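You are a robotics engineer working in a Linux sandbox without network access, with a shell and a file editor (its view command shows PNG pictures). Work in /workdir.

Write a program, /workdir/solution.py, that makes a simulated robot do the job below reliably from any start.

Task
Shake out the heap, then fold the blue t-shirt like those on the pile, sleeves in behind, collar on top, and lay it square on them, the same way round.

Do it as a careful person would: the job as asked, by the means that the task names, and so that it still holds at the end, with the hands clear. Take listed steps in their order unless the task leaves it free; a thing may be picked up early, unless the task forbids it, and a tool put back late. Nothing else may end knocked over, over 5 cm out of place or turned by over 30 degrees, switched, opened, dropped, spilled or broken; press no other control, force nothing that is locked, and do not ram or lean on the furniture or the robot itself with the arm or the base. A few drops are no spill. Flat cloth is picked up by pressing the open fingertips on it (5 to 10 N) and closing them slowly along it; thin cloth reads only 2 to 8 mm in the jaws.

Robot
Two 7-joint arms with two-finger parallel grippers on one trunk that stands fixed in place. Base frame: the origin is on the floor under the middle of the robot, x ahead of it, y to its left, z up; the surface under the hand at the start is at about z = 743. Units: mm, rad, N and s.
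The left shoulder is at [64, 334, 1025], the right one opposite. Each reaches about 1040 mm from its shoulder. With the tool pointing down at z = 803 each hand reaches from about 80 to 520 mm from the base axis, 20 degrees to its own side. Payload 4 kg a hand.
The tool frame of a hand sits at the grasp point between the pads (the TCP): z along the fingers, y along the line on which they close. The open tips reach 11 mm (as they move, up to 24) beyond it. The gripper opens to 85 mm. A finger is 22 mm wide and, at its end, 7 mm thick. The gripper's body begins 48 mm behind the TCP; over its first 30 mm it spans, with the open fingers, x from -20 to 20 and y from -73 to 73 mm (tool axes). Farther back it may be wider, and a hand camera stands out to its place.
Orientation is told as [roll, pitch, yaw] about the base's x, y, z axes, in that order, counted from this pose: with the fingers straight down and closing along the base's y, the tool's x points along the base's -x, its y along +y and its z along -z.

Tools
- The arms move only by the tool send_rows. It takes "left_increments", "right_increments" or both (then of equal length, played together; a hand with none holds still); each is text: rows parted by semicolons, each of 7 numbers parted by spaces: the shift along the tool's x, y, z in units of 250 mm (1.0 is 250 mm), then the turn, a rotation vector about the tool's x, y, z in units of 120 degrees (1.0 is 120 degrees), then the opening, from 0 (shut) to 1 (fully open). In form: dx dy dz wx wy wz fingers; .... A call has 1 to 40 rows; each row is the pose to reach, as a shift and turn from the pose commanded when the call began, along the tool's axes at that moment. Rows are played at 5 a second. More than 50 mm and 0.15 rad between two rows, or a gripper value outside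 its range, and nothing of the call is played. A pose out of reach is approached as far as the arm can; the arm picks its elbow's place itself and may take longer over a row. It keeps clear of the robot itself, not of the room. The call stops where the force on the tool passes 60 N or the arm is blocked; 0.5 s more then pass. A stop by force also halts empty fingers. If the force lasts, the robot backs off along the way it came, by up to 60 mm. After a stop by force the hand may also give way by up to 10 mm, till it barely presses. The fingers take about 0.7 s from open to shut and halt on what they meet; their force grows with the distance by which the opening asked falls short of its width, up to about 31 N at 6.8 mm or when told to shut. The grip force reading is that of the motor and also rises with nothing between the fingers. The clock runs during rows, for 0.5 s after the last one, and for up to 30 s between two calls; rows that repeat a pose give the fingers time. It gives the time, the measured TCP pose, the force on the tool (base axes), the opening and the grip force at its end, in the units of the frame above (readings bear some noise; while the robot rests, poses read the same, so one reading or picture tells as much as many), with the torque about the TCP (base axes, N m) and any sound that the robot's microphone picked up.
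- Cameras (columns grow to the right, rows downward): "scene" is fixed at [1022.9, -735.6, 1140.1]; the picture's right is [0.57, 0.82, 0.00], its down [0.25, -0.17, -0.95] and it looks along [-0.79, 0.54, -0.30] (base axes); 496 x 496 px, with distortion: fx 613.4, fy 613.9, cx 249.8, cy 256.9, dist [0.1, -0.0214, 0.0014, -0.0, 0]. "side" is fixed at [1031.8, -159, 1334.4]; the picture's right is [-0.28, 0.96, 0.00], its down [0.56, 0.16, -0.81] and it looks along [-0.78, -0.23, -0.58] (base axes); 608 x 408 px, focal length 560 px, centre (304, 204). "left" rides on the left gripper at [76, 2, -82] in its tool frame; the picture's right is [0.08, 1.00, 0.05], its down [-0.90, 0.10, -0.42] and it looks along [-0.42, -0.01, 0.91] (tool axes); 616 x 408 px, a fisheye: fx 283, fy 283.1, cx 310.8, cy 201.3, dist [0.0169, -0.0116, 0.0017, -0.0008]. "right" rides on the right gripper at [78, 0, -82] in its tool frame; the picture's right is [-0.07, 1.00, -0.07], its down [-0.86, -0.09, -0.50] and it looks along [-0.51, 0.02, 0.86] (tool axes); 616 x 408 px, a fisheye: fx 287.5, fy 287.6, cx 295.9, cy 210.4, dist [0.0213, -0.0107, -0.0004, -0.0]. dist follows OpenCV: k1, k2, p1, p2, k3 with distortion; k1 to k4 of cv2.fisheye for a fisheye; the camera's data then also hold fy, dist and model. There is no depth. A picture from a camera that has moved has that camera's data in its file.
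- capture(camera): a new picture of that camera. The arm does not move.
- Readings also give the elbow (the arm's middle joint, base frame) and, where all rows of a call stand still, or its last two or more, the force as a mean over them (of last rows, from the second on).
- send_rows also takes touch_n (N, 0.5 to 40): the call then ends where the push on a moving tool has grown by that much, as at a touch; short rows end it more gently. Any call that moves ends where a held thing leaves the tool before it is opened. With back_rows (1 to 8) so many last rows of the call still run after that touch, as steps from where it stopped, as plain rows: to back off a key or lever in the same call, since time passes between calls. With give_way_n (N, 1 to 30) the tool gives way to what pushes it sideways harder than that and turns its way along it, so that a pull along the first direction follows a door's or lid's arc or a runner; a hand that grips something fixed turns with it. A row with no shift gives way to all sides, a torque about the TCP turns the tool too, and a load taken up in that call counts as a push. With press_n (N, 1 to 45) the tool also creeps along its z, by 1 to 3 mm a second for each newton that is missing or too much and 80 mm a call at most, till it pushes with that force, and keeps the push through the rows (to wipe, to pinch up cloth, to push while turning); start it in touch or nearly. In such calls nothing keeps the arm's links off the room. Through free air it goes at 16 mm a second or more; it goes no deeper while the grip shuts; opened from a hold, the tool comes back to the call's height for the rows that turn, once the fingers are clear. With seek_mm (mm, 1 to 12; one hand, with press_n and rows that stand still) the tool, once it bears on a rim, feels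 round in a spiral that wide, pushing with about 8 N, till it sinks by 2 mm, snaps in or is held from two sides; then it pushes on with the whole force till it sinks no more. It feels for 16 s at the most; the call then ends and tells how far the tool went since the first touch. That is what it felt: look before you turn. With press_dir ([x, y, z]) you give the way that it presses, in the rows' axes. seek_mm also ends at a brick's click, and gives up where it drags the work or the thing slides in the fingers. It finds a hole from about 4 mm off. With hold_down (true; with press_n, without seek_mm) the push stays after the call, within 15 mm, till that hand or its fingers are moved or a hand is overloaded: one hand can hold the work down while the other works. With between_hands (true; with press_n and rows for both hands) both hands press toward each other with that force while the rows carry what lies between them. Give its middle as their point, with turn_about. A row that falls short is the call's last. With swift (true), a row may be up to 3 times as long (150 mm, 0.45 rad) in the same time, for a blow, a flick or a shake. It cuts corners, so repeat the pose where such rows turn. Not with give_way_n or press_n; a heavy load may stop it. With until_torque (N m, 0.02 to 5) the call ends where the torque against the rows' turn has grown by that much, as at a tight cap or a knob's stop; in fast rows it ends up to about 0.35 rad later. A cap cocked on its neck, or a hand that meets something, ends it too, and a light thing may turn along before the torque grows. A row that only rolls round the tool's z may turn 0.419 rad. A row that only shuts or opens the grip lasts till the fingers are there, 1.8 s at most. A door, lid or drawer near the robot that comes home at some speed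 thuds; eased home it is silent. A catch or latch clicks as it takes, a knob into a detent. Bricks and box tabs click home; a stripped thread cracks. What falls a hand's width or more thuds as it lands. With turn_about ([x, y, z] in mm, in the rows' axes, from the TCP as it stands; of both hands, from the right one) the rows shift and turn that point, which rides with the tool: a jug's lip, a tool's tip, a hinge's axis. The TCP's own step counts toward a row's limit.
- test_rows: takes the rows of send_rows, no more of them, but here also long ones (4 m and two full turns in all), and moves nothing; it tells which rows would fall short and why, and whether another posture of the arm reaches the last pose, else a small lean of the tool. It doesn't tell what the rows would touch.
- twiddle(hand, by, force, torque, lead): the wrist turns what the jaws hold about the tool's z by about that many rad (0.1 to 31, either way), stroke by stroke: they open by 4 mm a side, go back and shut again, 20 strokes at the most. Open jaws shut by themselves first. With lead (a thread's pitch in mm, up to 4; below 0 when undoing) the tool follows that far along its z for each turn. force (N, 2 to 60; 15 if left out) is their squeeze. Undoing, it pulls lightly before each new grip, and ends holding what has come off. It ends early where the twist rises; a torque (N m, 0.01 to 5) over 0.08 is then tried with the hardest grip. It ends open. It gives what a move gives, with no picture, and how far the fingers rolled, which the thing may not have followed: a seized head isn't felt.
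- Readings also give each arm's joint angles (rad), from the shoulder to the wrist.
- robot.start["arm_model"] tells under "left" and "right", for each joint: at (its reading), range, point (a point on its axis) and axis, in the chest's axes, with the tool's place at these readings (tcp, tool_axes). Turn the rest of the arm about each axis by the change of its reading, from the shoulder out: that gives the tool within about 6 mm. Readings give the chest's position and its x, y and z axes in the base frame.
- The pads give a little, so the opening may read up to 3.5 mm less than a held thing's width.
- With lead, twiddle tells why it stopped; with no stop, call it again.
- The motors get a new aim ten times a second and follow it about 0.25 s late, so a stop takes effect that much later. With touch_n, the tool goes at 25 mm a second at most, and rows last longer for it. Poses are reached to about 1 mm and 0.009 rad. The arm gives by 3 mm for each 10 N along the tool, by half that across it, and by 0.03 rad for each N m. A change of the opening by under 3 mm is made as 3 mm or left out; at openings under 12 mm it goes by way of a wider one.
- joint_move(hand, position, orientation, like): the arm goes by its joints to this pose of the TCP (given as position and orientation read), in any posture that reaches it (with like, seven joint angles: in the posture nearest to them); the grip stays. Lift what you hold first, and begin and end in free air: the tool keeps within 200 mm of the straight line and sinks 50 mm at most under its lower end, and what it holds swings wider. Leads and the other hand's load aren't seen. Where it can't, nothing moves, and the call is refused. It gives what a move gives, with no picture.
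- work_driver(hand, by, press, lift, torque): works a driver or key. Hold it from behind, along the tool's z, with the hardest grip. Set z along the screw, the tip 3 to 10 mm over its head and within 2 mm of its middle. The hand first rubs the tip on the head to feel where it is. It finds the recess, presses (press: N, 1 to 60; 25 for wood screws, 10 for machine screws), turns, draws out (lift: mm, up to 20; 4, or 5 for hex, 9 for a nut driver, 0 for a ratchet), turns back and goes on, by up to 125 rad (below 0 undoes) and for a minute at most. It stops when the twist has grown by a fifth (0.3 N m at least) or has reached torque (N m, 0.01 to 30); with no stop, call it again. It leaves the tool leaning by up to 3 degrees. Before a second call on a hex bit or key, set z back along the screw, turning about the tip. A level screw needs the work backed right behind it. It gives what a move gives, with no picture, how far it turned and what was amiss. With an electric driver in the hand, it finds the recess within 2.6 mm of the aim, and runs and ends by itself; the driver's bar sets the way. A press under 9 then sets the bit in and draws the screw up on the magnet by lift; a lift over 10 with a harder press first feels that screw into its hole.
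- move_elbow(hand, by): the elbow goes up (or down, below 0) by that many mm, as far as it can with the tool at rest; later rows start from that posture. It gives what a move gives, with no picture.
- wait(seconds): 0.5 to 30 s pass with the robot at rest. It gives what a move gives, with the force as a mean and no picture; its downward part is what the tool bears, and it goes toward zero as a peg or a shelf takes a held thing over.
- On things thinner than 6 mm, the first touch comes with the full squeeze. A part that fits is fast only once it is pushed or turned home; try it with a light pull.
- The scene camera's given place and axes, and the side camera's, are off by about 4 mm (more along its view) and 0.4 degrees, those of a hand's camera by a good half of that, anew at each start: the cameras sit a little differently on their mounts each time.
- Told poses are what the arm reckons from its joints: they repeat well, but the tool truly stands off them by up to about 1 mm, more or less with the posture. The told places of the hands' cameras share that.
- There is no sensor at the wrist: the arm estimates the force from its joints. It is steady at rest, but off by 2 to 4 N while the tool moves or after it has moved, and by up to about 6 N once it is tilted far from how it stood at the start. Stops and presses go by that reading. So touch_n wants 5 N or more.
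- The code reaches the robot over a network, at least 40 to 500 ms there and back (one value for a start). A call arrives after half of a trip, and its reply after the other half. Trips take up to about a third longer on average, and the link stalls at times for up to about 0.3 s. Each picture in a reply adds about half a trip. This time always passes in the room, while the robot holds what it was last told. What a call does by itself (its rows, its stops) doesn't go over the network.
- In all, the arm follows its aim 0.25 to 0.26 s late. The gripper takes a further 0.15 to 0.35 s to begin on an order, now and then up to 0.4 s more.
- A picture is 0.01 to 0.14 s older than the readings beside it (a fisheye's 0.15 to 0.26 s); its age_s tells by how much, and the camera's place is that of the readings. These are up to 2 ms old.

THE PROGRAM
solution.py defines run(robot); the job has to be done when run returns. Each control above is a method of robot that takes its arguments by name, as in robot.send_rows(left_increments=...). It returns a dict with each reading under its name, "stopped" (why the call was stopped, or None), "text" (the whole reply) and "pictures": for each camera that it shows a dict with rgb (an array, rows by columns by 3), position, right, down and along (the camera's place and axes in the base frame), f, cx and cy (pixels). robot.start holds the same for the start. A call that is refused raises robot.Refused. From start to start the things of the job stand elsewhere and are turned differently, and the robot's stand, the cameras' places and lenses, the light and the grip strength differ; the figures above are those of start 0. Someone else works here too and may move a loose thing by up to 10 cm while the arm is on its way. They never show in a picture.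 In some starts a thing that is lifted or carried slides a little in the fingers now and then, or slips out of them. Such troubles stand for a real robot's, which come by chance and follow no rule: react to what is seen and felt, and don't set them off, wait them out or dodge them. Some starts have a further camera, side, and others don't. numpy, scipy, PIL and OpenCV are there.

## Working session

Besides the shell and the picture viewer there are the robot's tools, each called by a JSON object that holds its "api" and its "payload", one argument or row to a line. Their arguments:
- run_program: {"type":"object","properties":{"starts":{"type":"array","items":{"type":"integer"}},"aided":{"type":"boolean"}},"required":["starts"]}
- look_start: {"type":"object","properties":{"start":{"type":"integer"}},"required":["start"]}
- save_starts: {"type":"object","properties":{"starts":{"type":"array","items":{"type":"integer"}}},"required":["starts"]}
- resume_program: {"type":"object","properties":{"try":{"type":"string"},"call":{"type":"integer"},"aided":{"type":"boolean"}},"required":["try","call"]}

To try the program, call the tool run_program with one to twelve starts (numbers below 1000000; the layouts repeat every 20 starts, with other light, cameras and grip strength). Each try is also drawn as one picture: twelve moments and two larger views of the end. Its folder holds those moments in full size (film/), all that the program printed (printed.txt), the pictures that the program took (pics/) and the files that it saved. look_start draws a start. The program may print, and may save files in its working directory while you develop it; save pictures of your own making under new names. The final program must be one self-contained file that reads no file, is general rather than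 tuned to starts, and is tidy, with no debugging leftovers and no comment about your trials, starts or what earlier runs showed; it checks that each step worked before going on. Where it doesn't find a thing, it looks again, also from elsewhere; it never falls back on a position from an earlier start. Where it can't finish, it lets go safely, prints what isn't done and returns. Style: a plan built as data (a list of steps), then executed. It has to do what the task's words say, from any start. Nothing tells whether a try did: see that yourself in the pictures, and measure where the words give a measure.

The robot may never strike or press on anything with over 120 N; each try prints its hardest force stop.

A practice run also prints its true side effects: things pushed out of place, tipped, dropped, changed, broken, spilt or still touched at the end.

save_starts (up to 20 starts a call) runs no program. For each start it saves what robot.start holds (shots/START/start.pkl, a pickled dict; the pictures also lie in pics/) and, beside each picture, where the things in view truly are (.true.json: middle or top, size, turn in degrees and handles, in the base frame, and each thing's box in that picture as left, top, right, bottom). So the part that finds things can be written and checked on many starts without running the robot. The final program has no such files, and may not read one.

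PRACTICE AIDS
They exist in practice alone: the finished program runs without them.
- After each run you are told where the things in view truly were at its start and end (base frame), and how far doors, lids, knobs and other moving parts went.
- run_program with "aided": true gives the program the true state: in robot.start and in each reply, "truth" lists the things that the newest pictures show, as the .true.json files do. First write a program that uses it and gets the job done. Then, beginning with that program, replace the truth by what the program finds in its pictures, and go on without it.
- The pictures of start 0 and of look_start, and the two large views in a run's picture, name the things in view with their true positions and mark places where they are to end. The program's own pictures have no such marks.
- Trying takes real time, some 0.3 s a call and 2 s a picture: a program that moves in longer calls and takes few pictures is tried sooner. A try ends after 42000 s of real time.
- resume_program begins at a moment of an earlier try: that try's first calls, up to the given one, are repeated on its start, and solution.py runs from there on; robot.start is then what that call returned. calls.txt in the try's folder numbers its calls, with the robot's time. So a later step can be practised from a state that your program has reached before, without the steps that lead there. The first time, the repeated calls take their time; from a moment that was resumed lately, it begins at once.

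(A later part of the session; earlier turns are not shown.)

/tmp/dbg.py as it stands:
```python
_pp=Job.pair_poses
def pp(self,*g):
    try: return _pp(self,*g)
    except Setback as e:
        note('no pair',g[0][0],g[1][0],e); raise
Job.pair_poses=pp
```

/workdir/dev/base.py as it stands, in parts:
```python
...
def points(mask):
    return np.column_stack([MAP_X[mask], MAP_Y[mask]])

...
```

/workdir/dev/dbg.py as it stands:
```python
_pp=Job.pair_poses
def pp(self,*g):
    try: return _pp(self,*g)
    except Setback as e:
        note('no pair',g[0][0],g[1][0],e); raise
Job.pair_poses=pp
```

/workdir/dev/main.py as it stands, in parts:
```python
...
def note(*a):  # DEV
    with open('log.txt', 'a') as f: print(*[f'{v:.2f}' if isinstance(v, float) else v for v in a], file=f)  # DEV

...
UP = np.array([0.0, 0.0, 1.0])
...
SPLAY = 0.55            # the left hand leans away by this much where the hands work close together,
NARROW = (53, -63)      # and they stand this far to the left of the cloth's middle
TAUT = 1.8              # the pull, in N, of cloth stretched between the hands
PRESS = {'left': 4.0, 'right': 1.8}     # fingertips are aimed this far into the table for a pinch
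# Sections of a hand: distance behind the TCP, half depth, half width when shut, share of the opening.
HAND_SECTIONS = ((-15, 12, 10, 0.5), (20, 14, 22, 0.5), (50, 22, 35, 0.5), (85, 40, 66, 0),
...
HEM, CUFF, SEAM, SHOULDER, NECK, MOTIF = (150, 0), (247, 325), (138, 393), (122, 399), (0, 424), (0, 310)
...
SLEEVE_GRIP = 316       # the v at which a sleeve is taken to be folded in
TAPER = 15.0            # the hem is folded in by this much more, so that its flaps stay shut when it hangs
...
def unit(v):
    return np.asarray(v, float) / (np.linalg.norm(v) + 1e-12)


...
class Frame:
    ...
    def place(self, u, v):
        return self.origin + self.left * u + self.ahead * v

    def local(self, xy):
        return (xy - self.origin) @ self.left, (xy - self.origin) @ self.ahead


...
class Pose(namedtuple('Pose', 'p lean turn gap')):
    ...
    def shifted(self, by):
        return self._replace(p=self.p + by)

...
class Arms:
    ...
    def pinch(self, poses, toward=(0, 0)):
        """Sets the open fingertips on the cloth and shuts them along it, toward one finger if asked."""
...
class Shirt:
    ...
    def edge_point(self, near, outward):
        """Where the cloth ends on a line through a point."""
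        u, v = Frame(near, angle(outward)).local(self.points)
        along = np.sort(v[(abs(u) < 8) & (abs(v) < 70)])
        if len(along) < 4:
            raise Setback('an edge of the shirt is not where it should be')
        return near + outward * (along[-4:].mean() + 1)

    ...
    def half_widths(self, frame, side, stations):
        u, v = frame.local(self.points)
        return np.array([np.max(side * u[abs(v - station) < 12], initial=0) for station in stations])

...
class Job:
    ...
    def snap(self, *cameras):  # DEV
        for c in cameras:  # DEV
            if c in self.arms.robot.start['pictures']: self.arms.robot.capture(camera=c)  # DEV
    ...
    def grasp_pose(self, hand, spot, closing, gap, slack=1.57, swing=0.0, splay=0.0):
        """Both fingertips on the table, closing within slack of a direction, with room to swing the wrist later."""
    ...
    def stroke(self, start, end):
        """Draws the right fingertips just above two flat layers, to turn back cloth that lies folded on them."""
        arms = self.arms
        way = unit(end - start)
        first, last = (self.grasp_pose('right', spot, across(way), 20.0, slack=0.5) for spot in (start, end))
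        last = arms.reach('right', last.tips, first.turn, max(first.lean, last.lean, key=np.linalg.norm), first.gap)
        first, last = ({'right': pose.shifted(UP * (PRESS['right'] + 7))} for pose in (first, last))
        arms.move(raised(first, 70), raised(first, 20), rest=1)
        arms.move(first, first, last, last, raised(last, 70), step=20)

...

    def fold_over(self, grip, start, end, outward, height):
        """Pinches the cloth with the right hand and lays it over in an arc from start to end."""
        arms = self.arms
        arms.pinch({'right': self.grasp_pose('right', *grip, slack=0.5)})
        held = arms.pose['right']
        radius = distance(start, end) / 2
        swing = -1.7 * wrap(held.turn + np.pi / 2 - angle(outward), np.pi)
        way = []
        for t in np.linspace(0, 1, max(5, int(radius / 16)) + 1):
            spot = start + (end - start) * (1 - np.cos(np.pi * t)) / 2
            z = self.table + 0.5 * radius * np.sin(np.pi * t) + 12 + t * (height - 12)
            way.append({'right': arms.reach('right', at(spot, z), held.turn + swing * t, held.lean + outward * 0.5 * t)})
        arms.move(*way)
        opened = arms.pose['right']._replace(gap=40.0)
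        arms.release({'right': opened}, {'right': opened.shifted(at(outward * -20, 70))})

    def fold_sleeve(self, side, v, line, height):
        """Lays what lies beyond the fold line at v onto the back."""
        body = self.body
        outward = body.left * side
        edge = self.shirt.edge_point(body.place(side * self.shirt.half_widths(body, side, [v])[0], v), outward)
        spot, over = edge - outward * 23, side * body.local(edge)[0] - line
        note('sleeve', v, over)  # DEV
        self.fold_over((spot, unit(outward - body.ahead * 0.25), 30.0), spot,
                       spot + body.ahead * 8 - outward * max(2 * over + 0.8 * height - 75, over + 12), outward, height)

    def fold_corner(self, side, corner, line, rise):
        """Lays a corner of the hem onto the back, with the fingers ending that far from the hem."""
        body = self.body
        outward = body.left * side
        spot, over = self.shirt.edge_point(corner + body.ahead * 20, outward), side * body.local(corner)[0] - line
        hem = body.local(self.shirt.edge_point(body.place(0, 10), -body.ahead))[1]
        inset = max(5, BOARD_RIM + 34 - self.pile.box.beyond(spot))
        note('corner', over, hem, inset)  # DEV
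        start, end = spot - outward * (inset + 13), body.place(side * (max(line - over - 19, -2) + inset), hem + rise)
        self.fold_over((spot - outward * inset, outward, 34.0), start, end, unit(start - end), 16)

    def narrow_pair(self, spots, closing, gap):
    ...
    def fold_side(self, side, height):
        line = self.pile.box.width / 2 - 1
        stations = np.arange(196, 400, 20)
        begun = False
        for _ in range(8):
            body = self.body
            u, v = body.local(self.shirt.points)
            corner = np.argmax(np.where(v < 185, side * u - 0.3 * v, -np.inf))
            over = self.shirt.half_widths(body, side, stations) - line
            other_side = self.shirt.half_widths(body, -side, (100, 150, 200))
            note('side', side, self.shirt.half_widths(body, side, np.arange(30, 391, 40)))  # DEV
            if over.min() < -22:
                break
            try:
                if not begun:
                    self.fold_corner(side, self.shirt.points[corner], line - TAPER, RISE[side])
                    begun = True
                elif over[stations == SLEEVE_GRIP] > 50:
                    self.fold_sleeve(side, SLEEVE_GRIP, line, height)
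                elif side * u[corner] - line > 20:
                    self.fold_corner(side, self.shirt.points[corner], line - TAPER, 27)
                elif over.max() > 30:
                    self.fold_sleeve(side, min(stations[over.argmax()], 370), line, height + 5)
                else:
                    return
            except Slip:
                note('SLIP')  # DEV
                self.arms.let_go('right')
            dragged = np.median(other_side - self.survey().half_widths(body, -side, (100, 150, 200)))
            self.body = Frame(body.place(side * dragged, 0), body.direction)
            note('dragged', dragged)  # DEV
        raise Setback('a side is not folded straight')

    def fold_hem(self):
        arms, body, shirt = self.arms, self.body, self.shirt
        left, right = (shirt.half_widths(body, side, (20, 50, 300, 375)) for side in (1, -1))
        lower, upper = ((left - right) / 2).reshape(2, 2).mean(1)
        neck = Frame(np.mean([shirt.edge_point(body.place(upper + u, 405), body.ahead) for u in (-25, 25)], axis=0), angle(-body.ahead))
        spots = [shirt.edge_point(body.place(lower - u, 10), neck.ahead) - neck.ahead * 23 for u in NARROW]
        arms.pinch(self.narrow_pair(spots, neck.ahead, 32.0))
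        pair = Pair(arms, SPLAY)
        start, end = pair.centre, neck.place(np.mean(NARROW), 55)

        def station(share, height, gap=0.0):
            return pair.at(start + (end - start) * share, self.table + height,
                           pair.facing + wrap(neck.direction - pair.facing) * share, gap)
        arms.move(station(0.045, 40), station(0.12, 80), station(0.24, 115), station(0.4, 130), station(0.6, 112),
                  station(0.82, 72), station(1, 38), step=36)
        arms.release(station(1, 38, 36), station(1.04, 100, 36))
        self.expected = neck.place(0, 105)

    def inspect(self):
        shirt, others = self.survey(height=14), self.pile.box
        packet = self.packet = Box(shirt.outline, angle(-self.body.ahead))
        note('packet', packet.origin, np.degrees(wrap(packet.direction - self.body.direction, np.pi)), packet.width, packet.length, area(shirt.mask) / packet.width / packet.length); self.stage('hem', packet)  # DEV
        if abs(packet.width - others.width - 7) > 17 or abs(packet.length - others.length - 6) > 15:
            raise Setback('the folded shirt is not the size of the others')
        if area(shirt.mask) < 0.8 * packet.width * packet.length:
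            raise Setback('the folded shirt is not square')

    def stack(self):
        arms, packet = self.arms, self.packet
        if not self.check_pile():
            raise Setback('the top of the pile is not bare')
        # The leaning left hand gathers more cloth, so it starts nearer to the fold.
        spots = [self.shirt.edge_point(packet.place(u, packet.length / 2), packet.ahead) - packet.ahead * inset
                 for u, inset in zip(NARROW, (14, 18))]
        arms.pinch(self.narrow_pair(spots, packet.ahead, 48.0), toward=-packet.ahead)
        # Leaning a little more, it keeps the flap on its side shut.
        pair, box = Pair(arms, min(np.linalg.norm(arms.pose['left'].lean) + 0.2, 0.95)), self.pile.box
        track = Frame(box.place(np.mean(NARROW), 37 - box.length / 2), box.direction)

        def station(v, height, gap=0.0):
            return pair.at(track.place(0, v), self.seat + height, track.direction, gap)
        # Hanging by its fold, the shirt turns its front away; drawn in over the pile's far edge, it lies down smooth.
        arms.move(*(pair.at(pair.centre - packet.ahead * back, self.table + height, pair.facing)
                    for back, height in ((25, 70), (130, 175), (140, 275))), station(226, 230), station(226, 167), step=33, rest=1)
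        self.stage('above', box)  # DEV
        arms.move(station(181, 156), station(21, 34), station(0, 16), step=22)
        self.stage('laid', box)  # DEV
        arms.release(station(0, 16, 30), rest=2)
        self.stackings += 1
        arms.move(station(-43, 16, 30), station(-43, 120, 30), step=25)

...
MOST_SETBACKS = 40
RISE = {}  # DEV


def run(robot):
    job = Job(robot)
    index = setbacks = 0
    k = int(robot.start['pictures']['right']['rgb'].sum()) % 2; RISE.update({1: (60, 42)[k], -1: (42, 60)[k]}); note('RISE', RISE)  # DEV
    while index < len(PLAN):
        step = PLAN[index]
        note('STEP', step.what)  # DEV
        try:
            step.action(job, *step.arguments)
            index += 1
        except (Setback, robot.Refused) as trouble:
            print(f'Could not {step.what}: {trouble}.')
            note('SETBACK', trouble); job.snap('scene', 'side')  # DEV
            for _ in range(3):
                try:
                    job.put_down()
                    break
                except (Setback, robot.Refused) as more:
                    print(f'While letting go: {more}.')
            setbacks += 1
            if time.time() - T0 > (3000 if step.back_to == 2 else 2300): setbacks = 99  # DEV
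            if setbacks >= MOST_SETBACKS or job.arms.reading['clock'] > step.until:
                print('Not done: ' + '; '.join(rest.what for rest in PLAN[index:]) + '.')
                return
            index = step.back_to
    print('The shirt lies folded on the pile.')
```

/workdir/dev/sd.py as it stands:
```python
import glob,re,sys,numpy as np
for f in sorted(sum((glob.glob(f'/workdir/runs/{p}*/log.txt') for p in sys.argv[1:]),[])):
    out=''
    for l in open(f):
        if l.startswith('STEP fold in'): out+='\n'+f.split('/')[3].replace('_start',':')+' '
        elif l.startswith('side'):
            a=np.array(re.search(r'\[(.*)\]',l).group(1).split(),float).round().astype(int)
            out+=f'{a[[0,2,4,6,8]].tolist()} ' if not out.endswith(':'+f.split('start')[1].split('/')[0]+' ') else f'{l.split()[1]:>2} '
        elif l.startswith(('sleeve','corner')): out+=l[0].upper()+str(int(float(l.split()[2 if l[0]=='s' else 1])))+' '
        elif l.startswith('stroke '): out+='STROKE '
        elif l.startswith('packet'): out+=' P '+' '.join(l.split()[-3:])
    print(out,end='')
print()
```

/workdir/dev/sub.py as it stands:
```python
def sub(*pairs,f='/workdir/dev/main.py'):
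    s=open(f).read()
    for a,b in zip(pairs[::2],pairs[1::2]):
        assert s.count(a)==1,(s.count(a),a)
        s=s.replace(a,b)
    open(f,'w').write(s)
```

View /workdir/dev/o.png

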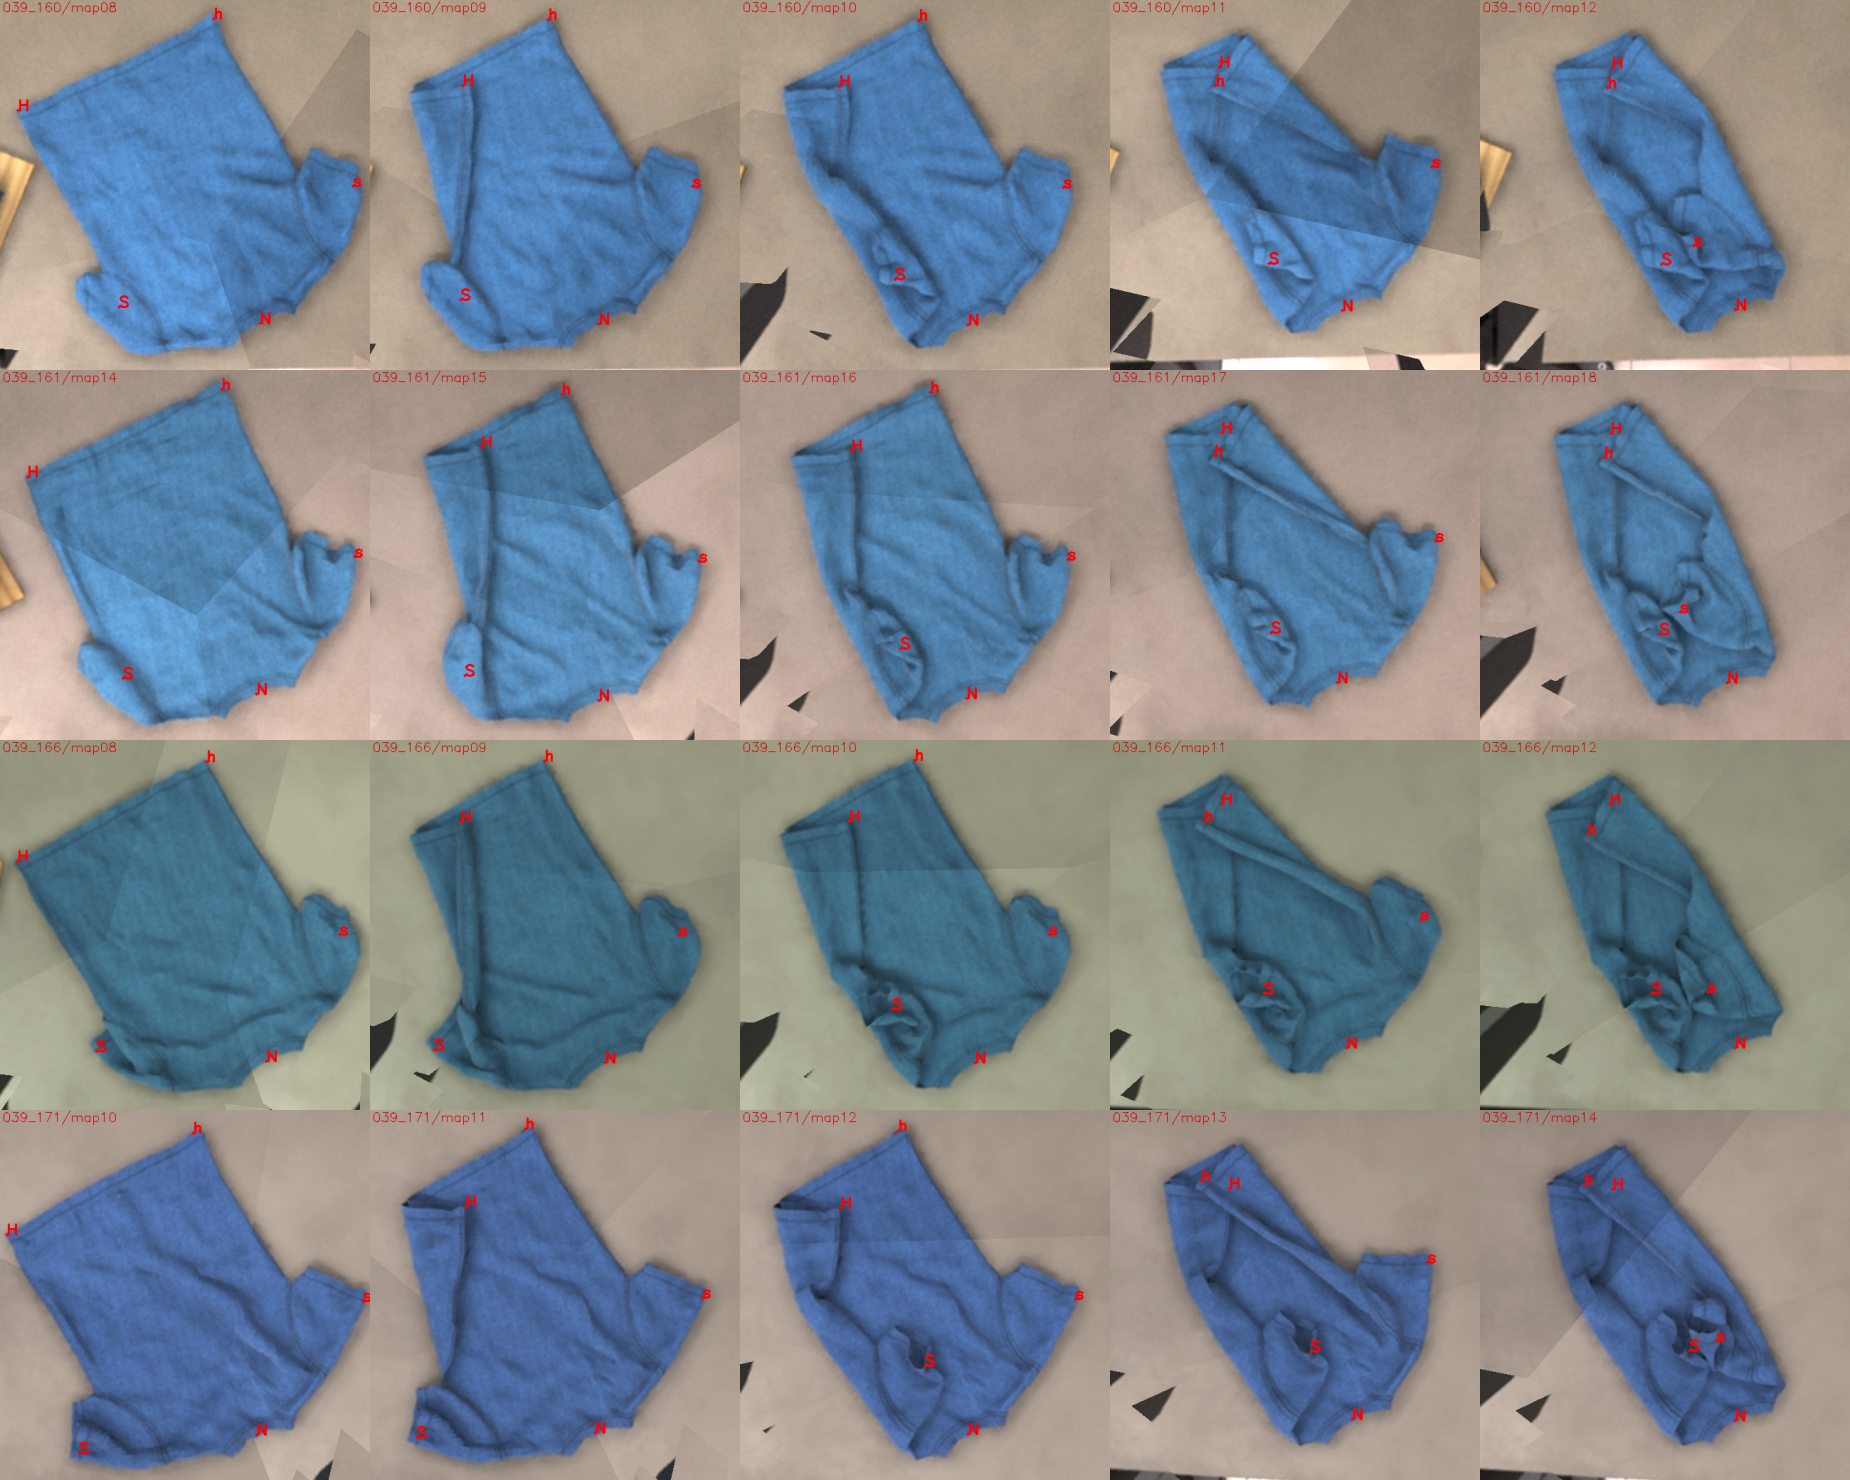

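```bash
cd /workdir/dev && cp main.py main_039.py && cat > /tmp/e.py <<'E'
import sys; sys.path.insert(0,'.')
from sub import sub
sub('''NARROW = (53, -63)      # and they stand this far to the left of the cloth's middle
''','''HEM_GRIPS, FOLD_GRIPS = (49, -67), (53, -63)    # and they stand this far to the left of the cloth's middle
''')
sub('''PRESS = {'left': 4.0, 'right': 1.8}     # fingertips are aimed this far into the table for a pinch
''','''PRESS = {'left': 4.0, 'right': 1.8}     # fingertips are aimed this far into the table for a pinch,
SKIM = PRESS['right'] + 7               # and this much higher to pass over the shirt where it lies flat
''')
sub("{'right': pose.shifted(UP * (PRESS['right'] + 7))}","{'right': pose.shifted(UP * SKIM)}")
sub('''    def fold_over(self, grip, start, end, outward, height):
        """Pinches the cloth with the right hand and lays it over in an arc from start to end."""
        arms = self.arms
        arms.pinch({'right': self.grasp_pose('right', *grip, slack=0.5)})
''','''    def fold_over(self, start, end, outward, height=16):
        """Lays what the right hand holds over in an arc from start to end."""
        arms = self.arms
''')
sub('''        self.fold_over((spot, unit(outward - body.ahead * 0.25), 30.0), spot,
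                       spot + body.ahead * 8 - outward * max(2 * over + 0.8 * height - 75, over + 12), outward, height)
''','''        self.arms.pinch({'right': self.grasp_pose('right', spot, unit(outward - body.ahead * 0.25), 30.0, slack=0.5)})
        self.fold_over(spot, spot + body.ahead * 8 - outward * max(2 * over + 0.8 * height - 75, over + 12), outward, height)
''')
sub('''    def fold_corner(self, side, corner, line, rise):
        """Lays a corner of the hem onto the back, with the fingers ending that far from the hem."""''','''    def fold_corner(self, side, corner, line, hem):
        """Lays a corner of the hem onto the back."""''')
sub('''        hem = body.local(self.shirt.edge_point(body.place(0, 10), -body.ahead))[1]
        inset =''','''        inset =''')
sub('''        start, end = spot - outward * (inset + 13), body.place(side * (max(line - over - 19, -2) + inset), hem + rise)
        self.fold_over((spot - outward * inset, outward, 34.0), start, end, unit(start - end), 16)
''','''        self.arms.pinch({'right': self.grasp_pose('right', spot - outward * inset, outward, 34.0, slack=0.5)})
        self.fold_over(spot - outward * (inset + 13), body.place(side * (max(line - over - 19, -2) + inset), hem + 27), outward)

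    def widen_flap(self, side, line, hem):
        """Gathers a corner that has come over with the sleeve, without the cloth beneath, and draws it farther in."""
        body = self.body
        outward = body.left * side
        edge = self.shirt.edge_point(body.place(side * line, hem + 27), outward)
        half = side * body.local(edge)[0]
        gap = min(HEM[0] + 25 - half, 80)
        note('widen', half - line)  # DEV
        pose = self.grasp_pose('right', edge - outward * (gap / 2 - 5), outward, gap, slack=0.3)
        self.arms.pinch({'right': pose.shifted(UP * SKIM)}, toward=outward)
        self.snap('right')  # DEV
        self.fold_over(edge, edge - outward * (2 * (half - line) + 15) - body.ahead * 6, outward)
''')
sub("        begun = False\n","        tapered = False\n")
sub('''            over = self.shirt.half_widths(body, side, stations) - line
''','''            hem = body.local(self.shirt.edge_point(body.place(0, 10), -body.ahead))[1]
            over = self.shirt.half_widths(body, side, stations) - line
''')
sub('''                if not begun:
                    self.fold_corner(side, self.shirt.points[corner], line - TAPER, RISE[side])
                    begun = True
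                elif over[stations == SLEEVE_GRIP] > 50:
                    self.fold_sleeve(side, SLEEVE_GRIP, line, height)
                elif side * u[corner] - line > 20:
                    self.fold_corner(side, self.shirt.points[corner], line - TAPER, 27)
''','''                if over[stations == SLEEVE_GRIP] > 50:
                    self.fold_sleeve(side, SLEEVE_GRIP, line, height)
                elif 0 < side * u[corner] - line < 42 and not tapered:
                    tapered = True
                    self.widen_flap(side, line - TAPER, hem)
                elif side * u[corner] - line > 20:
                    self.fold_corner(side, self.shirt.points[corner], line - TAPER, hem)
                    tapered = True
''')
sub("neck.ahead * 23 for u in NARROW]","neck.ahead * 23 for u in HEM_GRIPS]")
sub("neck.place(np.mean(NARROW), 55)","neck.place(np.mean(HEM_GRIPS), 53)")
sub("zip(NARROW, (14, 18))","zip(FOLD_GRIPS, (14, 18))")
sub("box.place(np.mean(NARROW), 37","box.place(np.mean(FOLD_GRIPS), 37")
sub("RISE = {}  # DEV\n","")
sub("    k = int(robot.start['pictures']['right']['rgb'].sum()) % 2; RISE.update({1: (60, 42)[k], -1: (42, 60)[k]}); note('RISE', RISE)  # DEV\n","")
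sub("        if abs(packet.width - others.width - 7) > 17","        if packet.width < 215: return  # DEV\n        if abs(packet.width - others.width - 7) > 17")
E
python3 /tmp/e.py && cd .. && sed -i "s/elif l.startswith('stroke '): out+='STROKE '/elif l.startswith('widen '): out+='WIDEN '\n        elif l.startswith('SLIP'): out+='SLIP '/" dev/sd.py && sh dev/mk.sh dev/dbg.py && python3 dev/fake.py 11 4 8 16 2>&1 | tail; grep -A6 widen /tmp/fk/11/log.txt | cut -c1-120 | head -20
```

```text
11 The shirt lies folded on the pile.
4 The shirt lies folded on the pile.
8 The shirt lies folded on the pile.
16 The shirt lies folded on the pile.
widen 19.10
  247 R7 r[695, -407, 781] e0 F0.0 w80.0 J0.2,1.3,-2.4 
  250 R7 r[676, -372, 746] e0 F0.0 w4 J0.2,1.3,-2.4 
  252 R7 r[709, -420, 755] e0 F0.0 w4 J0.2,1.3,-2.4 
  253 R7 r[719, -438, 818] e0 F0.0 w40.0 J0.2,1.3,-2.4 
  256 R7 l[463, 294, 1039] e0 F0.0 w85.0 J-0.0,1.8,2.5 r[538, -568, 1069] e0 F0.0 w85.0 J0.2,1.3,-2.4 
  258 R7 l[463, 294, 1039] e0 F0.0 w85.0 J-0.0,1.8,2.5 r[386, -544, 1069] e0 F0.0 w85.0 J0.2,1.3,-2.4 
--
widen 53.36
  280 R8 r[773, -551, 781] e0 F0.0 w49.0 J0.2,1.3,-2.4 
  283 R8 r[784, -572, 746] e0 F0.0 w4 J0.2,1.3,-2.4 
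  286 R8 r[729, -458, 755] e0 F0.0 w4 J0.2,1.3,-2.4 
  287 R8 r[719, -440, 816] e0 F0.0 w40.0 J0.2,1.3,-2.4 
  290 R8 l[463, 294, 1039] e0 F0.0 w85.0 J-0.0,1.8,2.5 r[527, -531, 1069] e0 F0.0 w85.0 J0.2,1.3,-2.4 
  292 R8 l[463, 294, 1039] e0 F0.0 w85.0 J-0.0,1.8,2.5 r[377, -554, 1069] e0 F0.0 w85.0 J0.2,1.3,-2.4 
```

{"api": "run_program", "payload": {
  "starts": [172,173,174,175,176,177,178,179,180,182,186,187],
  "aided": true
}}

```text
start 172: the program ran to its end; ended at 515 s after 266 calls; force stops 0; side effects: none; picture: runs/040_start172/film.png
truly, at the start (base frame, mm): blue t-shirt middle [606.0, -329.0, 759.0], its own corners (two of the hem, then the upper outer ends) [[625.0, -392.0, 733.0], [683.0, -320.0, 733.0], [689.0, -280.0, 732.0], [561.0, -411.0, 732.0]], the middle of its top edge [570.0, -234.0, 733.0], 20% lying open; folded blue t-shirt middle [557.0, 18.0, 771.0], turned -76.0 degrees; folded blue t-shirt middle [565.0, 28.0, 749.0], turned -77.0 degrees; pile board middle [560.0, 22.0, 735.0], turned -76.0 degrees
truly, at the end (base frame, mm): blue t-shirt middle [554.0, 24.0, 794.0], its own corners (two of the hem, then the upper outer ends) [[632.0, 111.0, 789.0], [652.0, 23.0, 789.0], [573.0, -2.0, 799.0], [569.0, 66.0, 797.0]], the middle of its top edge [659.0, 50.0, 784.0], 28% lying open; folded blue t-shirt middle [557.0, 18.0, 771.0], turned -76.0 degrees; folded blue t-shirt middle [565.0, 28.0, 749.0], turned -77.0 degrees; pile board middle [560.0, 22.0, 735.0], turned -76.0 degrees
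The shirt lies folded on the pile.

start 173: the program ran to its end; ended at 502 s after 275 calls; force stops 0; side effects: none; picture: runs/040_start173/film.png
truly, at the start (base frame, mm): blue t-shirt middle [502.0, -464.0, 770.0], its own corners (two of the hem, then the upper outer ends) [[513.0, -399.0, 744.0], [430.0, -437.0, 744.0], [406.0, -470.0, 743.0], [579.0, -411.0, 743.0]], the middle of its top edge [491.0, -565.0, 744.0], 20% lying open; folded blue t-shirt middle [505.0, -153.0, 781.0], turned -83.0 degrees; folded blue t-shirt middle [515.0, -144.0, 760.0], turned -85.0 degrees; pile board middle [509.0, -150.0, 746.0], turned -84.0 degrees
truly, at the end (base frame, mm): blue t-shirt middle [501.0, -151.0, 803.0], its own corners (two of the hem, then the upper outer ends) [[594.0, -75.0, 801.0], [579.0, -195.0, 799.0], [531.0, -103.0, 804.0], [518.0, -192.0, 810.0]], the middle of its top edge [616.0, -144.0, 793.0], 29% lying open; folded blue t-shirt middle [505.0, -153.0, 781.0], turned -83.0 degrees; folded blue t-shirt middle [515.0, -144.0, 760.0], turned -85.0 degrees; pile board middle [509.0, -150.0, 746.0], turned -84.0 degrees
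The shirt lies folded on the pile.

start 174: the program ran to its end; ended at 518 s after 266 calls; force stops 0; side effects: none; picture: runs/040_start174/film.png
truly, at the start (base frame, mm): blue t-shirt middle [586.0, -378.0, 772.0], its own corners (two of the hem, then the upper outer ends) [[643.0, -345.0, 746.0], [560.0, -305.0, 746.0], [519.0, -308.0, 745.0], [676.0, -403.0, 745.0]], the middle of its top edge [502.0, -435.0, 746.0], 20% lying open; folded blue t-shirt middle [602.0, -93.0, 784.0], turned -58.0 degrees; folded blue t-shirt middle [607.0, -91.0, 762.0], turned -59.0 degrees; pile board middle [604.0, -88.0, 748.0], turned -58.0 degrees
truly, at the end (base frame, mm): blue t-shirt middle [599.0, -98.0, 807.0], its own corners (two of the hem, then the upper outer ends) [[649.0, -4.0, 800.0], [681.0, -82.0, 804.0], [654.0, -114.0, 803.0], [631.0, -50.0, 801.0]], the middle of its top edge [698.0, -44.0, 796.0], 29% lying open; folded blue t-shirt middle [602.0, -93.0, 784.0], turned -58.0 degrees; folded blue t-shirt middle [607.0, -91.0, 762.0], turned -59.0 degrees; pile board middle [604.0, -88.0, 748.0], turned -58.0 degrees
The shirt lies folded on the pile.

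start 175: the program ran to its end; ended at 377 s after 212 calls; force stops 0; side effects: none; picture: runs/040_start175/film.png
truly, at the start (base frame, mm): blue t-shirt middle [615.0, -341.0, 765.0], its own corners (two of the hem, then the upper outer ends) [[669.0, -378.0, 739.0], [670.0, -286.0, 739.0], [650.0, -251.0, 738.0], [631.0, -433.0, 738.0]], the middle of its top edge [528.0, -288.0, 739.0], 20% lying open; folded blue t-shirt middle [488.0, 7.0, 776.0], turned -74.0 degrees; folded blue t-shirt middle [496.0, 17.0, 755.0], turned -76.0 degrees; pile board middle [491.0, 10.0, 741.0], turned -75.0 degrees
truly, at the end (base frame, mm): blue t-shirt middle [493.0, 11.0, 803.0], its own corners (two of the hem, then the upper outer ends) [[551.0, 75.0, 796.0], [568.0, 7.0, 792.0], [515.0, 43.0, 793.0], [529.0, -28.0, 818.0]], the middle of its top edge [615.0, 18.0, 782.0], 27% lying open; folded blue t-shirt middle [488.0, 7.0, 776.0], turned -74.0 degrees; folded blue t-shirt middle [496.0, 17.0, 755.0], turned -76.0 degrees; pile board middle [491.0, 10.0, 741.0], turned -75.0 degrees
Could not lay it on the pile, collar on top: a place is out of reach.
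Not done: lay it on the pile, collar on top; see that it lies square and flat.

start 176: the program ran to its end; ended at 572 s after 280 calls; force stops 0; side effects: none; picture: runs/040_start176/film.png
truly, at the start (base frame, mm): blue t-shirt middle [602.0, -362.0, 768.0], its own corners (two of the hem, then the upper outer ends) [[598.0, -427.0, 742.0], [677.0, -379.0, 742.0], [696.0, -344.0, 741.0], [532.0, -423.0, 741.0]], the middle of its top edge [600.0, -260.0, 742.0], 20% lying open; folded blue t-shirt middle [549.0, -31.0, 780.0], turned -116.0 degrees; folded blue t-shirt middle [554.0, -28.0, 758.0], turned -117.0 degrees; pile board middle [554.0, -30.0, 744.0], turned -116.0 degrees
truly, at the end (base frame, mm): blue t-shirt middle [540.0, -20.0, 803.0], its own corners (two of the hem, then the upper outer ends) [[641.0, -8.0, 791.0], [603.0, -114.0, 798.0], [556.0, -76.0, 799.0], [582.0, 42.0, 815.0]], the middle of its top edge [636.0, -69.0, 792.0], 29% lying open; folded blue t-shirt middle [549.0, -30.0, 780.0], turned -116.0 degrees; folded blue t-shirt middle [554.0, -28.0, 758.0], turned -117.0 degrees; pile board middle [554.0, -30.0, 744.0], turned -116.0 degrees
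The shirt lies folded on the pile.

start 177: the program ran to its end; ended at 485 s after 282 calls; force stops 0; side effects: none; picture: runs/040_start177/film.png
truly, at the start (base frame, mm): blue t-shirt middle [591.0, -354.0, 761.0], its own corners (two of the hem, then the upper outer ends) [[527.0, -363.0, 735.0], [588.0, -431.0, 735.0], [627.0, -444.0, 735.0], [518.0, -297.0, 735.0]], the middle of its top edge [691.0, -333.0, 735.0], 20% lying open; folded blue t-shirt middle [509.0, -52.0, 773.0], turned -94.0 degrees; folded blue t-shirt middle [517.0, -56.0, 751.0], turned -96.0 degrees; pile board middle [513.0, -50.0, 737.0], turned -95.0 degrees
truly, at the end (base frame, mm): blue t-shirt middle [504.0, -45.0, 794.0], its own corners (two of the hem, then the upper outer ends) [[594.0, 79.0, 742.0], [588.0, -89.0, 791.0], [552.0, -33.0, 788.0], [514.0, -71.0, 794.0]], the middle of its top edge [616.0, -53.0, 785.0], 31% lying open; folded blue t-shirt middle [509.0, -52.0, 773.0], turned -94.0 degrees
Could not see that it lies square and flat: the shirt sticks out over the pile.
Not done: see that it lies square and flat.

start 178: the program ran to its end; ended at 374 s after 204 calls; force stops 0; side effects: none; picture: runs/040_start178/film.png
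truly, at the start (base frame, mm): blue t-shirt middle [573.0, -351.0, 768.0], its own corners (two of the hem, then the upper outer ends) [[617.0, -303.0, 742.0], [526.0, -290.0, 742.0], [489.0, -305.0, 741.0], [666.0, -349.0, 741.0]], the middle of its top edge [510.0, -431.0, 742.0], 20% lying open; folded blue t-shirt middle [488.0, -42.0, 779.0], turned -72.0 degrees; folded blue t-shirt middle [495.0, -33.0, 758.0], turned -73.0 degrees; pile board middle [491.0, -38.0, 744.0], turned -72.0 degrees
truly, at the end (base frame, mm): blue t-shirt middle [492.0, -41.0, 802.0], its own corners (two of the hem, then the upper outer ends) [[555.0, 70.0, 796.0], [582.0, -50.0, 799.0], [548.0, -104.0, 796.0], [507.0, -47.0, 801.0]], the middle of its top edge [601.0, -5.0, 785.0], 29% lying open; folded blue t-shirt middle [488.0, -42.0, 779.0], turned -72.0 degrees; folded blue t-shirt middle [495.0, -33.0, 758.0], turned -73.0 degrees
Could not lay it on the pile, collar on top: a place is out of reach.
Not done: lay it on the pile, collar on top; see that it lies square and flat.

start 179: the program ran to its end; ended at 466 s after 225 calls; force stops 0; side effects: none; picture: runs/040_start179/film.png
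truly, at the start (base frame, mm): blue t-shirt middle [578.0, -384.0, 771.0], its own corners (two of the hem, then the upper outer ends) [[575.0, -320.0, 746.0], [540.0, -353.0, 752.0], [486.0, -371.0, 746.0], [668.0, -361.0, 746.0]], the middle of its top edge [543.0, -485.0, 747.0], 21% lying open; folded blue t-shirt middle [570.0, -21.0, 784.0], turned -88.0 degrees; folded blue t-shirt middle [578.0, -18.0, 763.0], turned -89.0 degrees; pile board middle [573.0, -18.0, 749.0], turned -88.0 degrees
truly, at the end (base frame, mm): blue t-shirt middle [550.0, -21.0, 810.0], its own corners (two of the hem, then the upper outer ends) [[640.0, 7.0, 802.0], [616.0, -27.0, 814.0], [568.0, 8.0, 806.0], [565.0, 17.0, 821.0]], the middle of its top edge [657.0, -18.0, 796.0], 25% lying open; folded blue t-shirt middle [570.0, -21.0, 784.0], turned -88.0 degrees; folded blue t-shirt middle [578.0, -18.0, 763.0], turned -89.0 degrees; pile board middle [573.0, -18.0, 749.0], turned -88.0 degrees
The shirt lies folded on the pile.

start 180: the program ran to its end; ended at 616 s after 307 calls; force stops 0; side effects: none; picture: runs/040_start180/film.png
truly, at the start (base frame, mm): blue t-shirt middle [583.0, -373.0, 770.0], its own corners (two of the hem, then the upper outer ends) [[632.0, -416.0, 744.0], [644.0, -325.0, 744.0], [629.0, -288.0, 744.0], [587.0, -466.0, 744.0]], the middle of its top edge [503.0, -310.0, 744.0], 20% lying open; folded blue t-shirt middle [521.0, -49.0, 782.0], turned -111.0 degrees; folded blue t-shirt middle [527.0, -47.0, 761.0], turned -113.0 degrees; pile board middle [525.0, -48.0, 747.0], turned -112.0 degrees
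truly, at the end (base frame, mm): blue t-shirt middle [502.0, -43.0, 806.0], its own corners (two of the hem, then the upper outer ends) [[614.0, -36.0, 795.0], [548.0, -82.0, 804.0], [547.0, -92.0, 807.0], [525.0, -63.0, 816.0]], the middle of its top edge [617.0, -84.0, 794.0], 27% lying open; folded blue t-shirt middle [520.0, -49.0, 782.0], turned -111.0 degrees; folded blue t-shirt middle [527.0, -47.0, 761.0], turned -113.0 degrees; pile board middle [525.0, -48.0, 747.0], turned -112.0 degrees
Could not spread the shirt on its front: the shirt is not in the fingers.
The shirt lies folded on the pile.

start 182: the program ran to its end; ended at 492 s after 272 calls; force stops 0; side effects: none; picture: runs/040_start182/film.png
truly, at the start (base frame, mm): blue t-shirt middle [566.0, -388.0, 761.0], its own corners (two of the hem, then the upper outer ends) [[555.0, -453.0, 735.0], [638.0, -415.0, 735.0], [662.0, -382.0, 734.0], [489.0, -441.0, 734.0]], the middle of its top edge [577.0, -287.0, 735.0], 20% lying open; folded blue t-shirt middle [555.0, -16.0, 773.0], turned -78.0 degrees; folded blue t-shirt middle [564.0, -6.0, 751.0], turned -80.0 degrees; pile board middle [558.0, -12.0, 737.0], turned -79.0 degrees
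truly, at the end (base frame, mm): blue t-shirt middle [547.0, -16.0, 796.0], its own corners (two of the hem, then the upper outer ends) [[626.0, 107.0, 789.0], [639.0, -24.0, 791.0], [576.0, 11.0, 794.0], [578.0, -49.0, 795.0]], the middle of its top edge [658.0, 8.0, 784.0], 29% lying open; folded blue t-shirt middle [555.0, -15.0, 773.0], turned -78.0 degrees; folded blue t-shirt middle [564.0, -6.0, 751.0], turned -80.0 degrees; pile board middle [558.0, -12.0, 737.0], turned -79.0 degrees
Could not see that it lies square and flat: the shirt sticks out over the pile.
Not done: see that it lies square and flat.

start 186: the program ran to its end; ended at 466 s after 226 calls; force stops 0; side effects: none; picture: runs/040_start186/film.png
truly, at the start (base frame, mm): blue t-shirt middle [561.0, -424.0, 765.0], its own corners (two of the hem, then the upper outer ends) [[623.0, -402.0, 739.0], [549.0, -348.0, 739.0], [509.0, -343.0, 738.0], [645.0, -465.0, 738.0]], the middle of its top edge [468.0, -464.0, 739.0], 20% lying open; folded blue t-shirt middle [556.0, -69.0, 776.0], turned -103.0 degrees; folded blue t-shirt middle [563.0, -74.0, 755.0], turned -105.0 degrees; pile board middle [561.0, -67.0, 741.0], turned -104.0 degrees
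truly, at the end (base frame, mm): blue t-shirt middle [550.0, -71.0, 800.0], its own corners (two of the hem, then the upper outer ends) [[645.0, -55.0, 800.0], [622.0, -124.0, 795.0], [597.0, -100.0, 800.0], [577.0, -38.0, 800.0]], the middle of its top edge [665.0, -94.0, 788.0], 29% lying open
Could not see that it lies square and flat: the shirt sticks out over the pile.
Not done: see that it lies square and flat.

start 187: the program ran to its end; ended at 374 s after 209 calls; force stops 0; side effects: none; picture: runs/040_start187/film.png
truly, at the start (base frame, mm): blue t-shirt middle [618.0, -300.0, 765.0], its own corners (two of the hem, then the upper outer ends) [[662.0, -252.0, 739.0], [571.0, -238.0, 739.0], [534.0, -253.0, 738.0], [711.0, -297.0, 738.0]], the middle of its top edge [554.0, -379.0, 739.0], 20% lying open; folded blue t-shirt middle [574.0, 83.0, 776.0], turned -91.0 degrees; folded blue t-shirt middle [582.0, 79.0, 755.0], turned -92.0 degrees; pile board middle [578.0, 86.0, 741.0], turned -92.0 degrees
truly, at the end (base frame, mm): blue t-shirt middle [573.0, 90.0, 799.0], its own corners (two of the hem, then the upper outer ends) [[664.0, 184.0, 788.0], [659.0, 76.0, 795.0], [585.0, 29.0, 802.0], [625.0, 73.0, 810.0]], the middle of its top edge [683.0, 101.0, 788.0], 30% lying open; folded blue t-shirt middle [574.0, 83.0, 776.0], turned -91.0 degrees; folded blue t-shirt middle [582.0, 79.0, 755.0], turned -92.0 degrees; pile board middle [578.0, 86.0, 741.0], turned -92.0 degrees
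Could not see that it lies square and flat: the shirt sticks out over the pile.
Not done: see that it lies square and flat.
```

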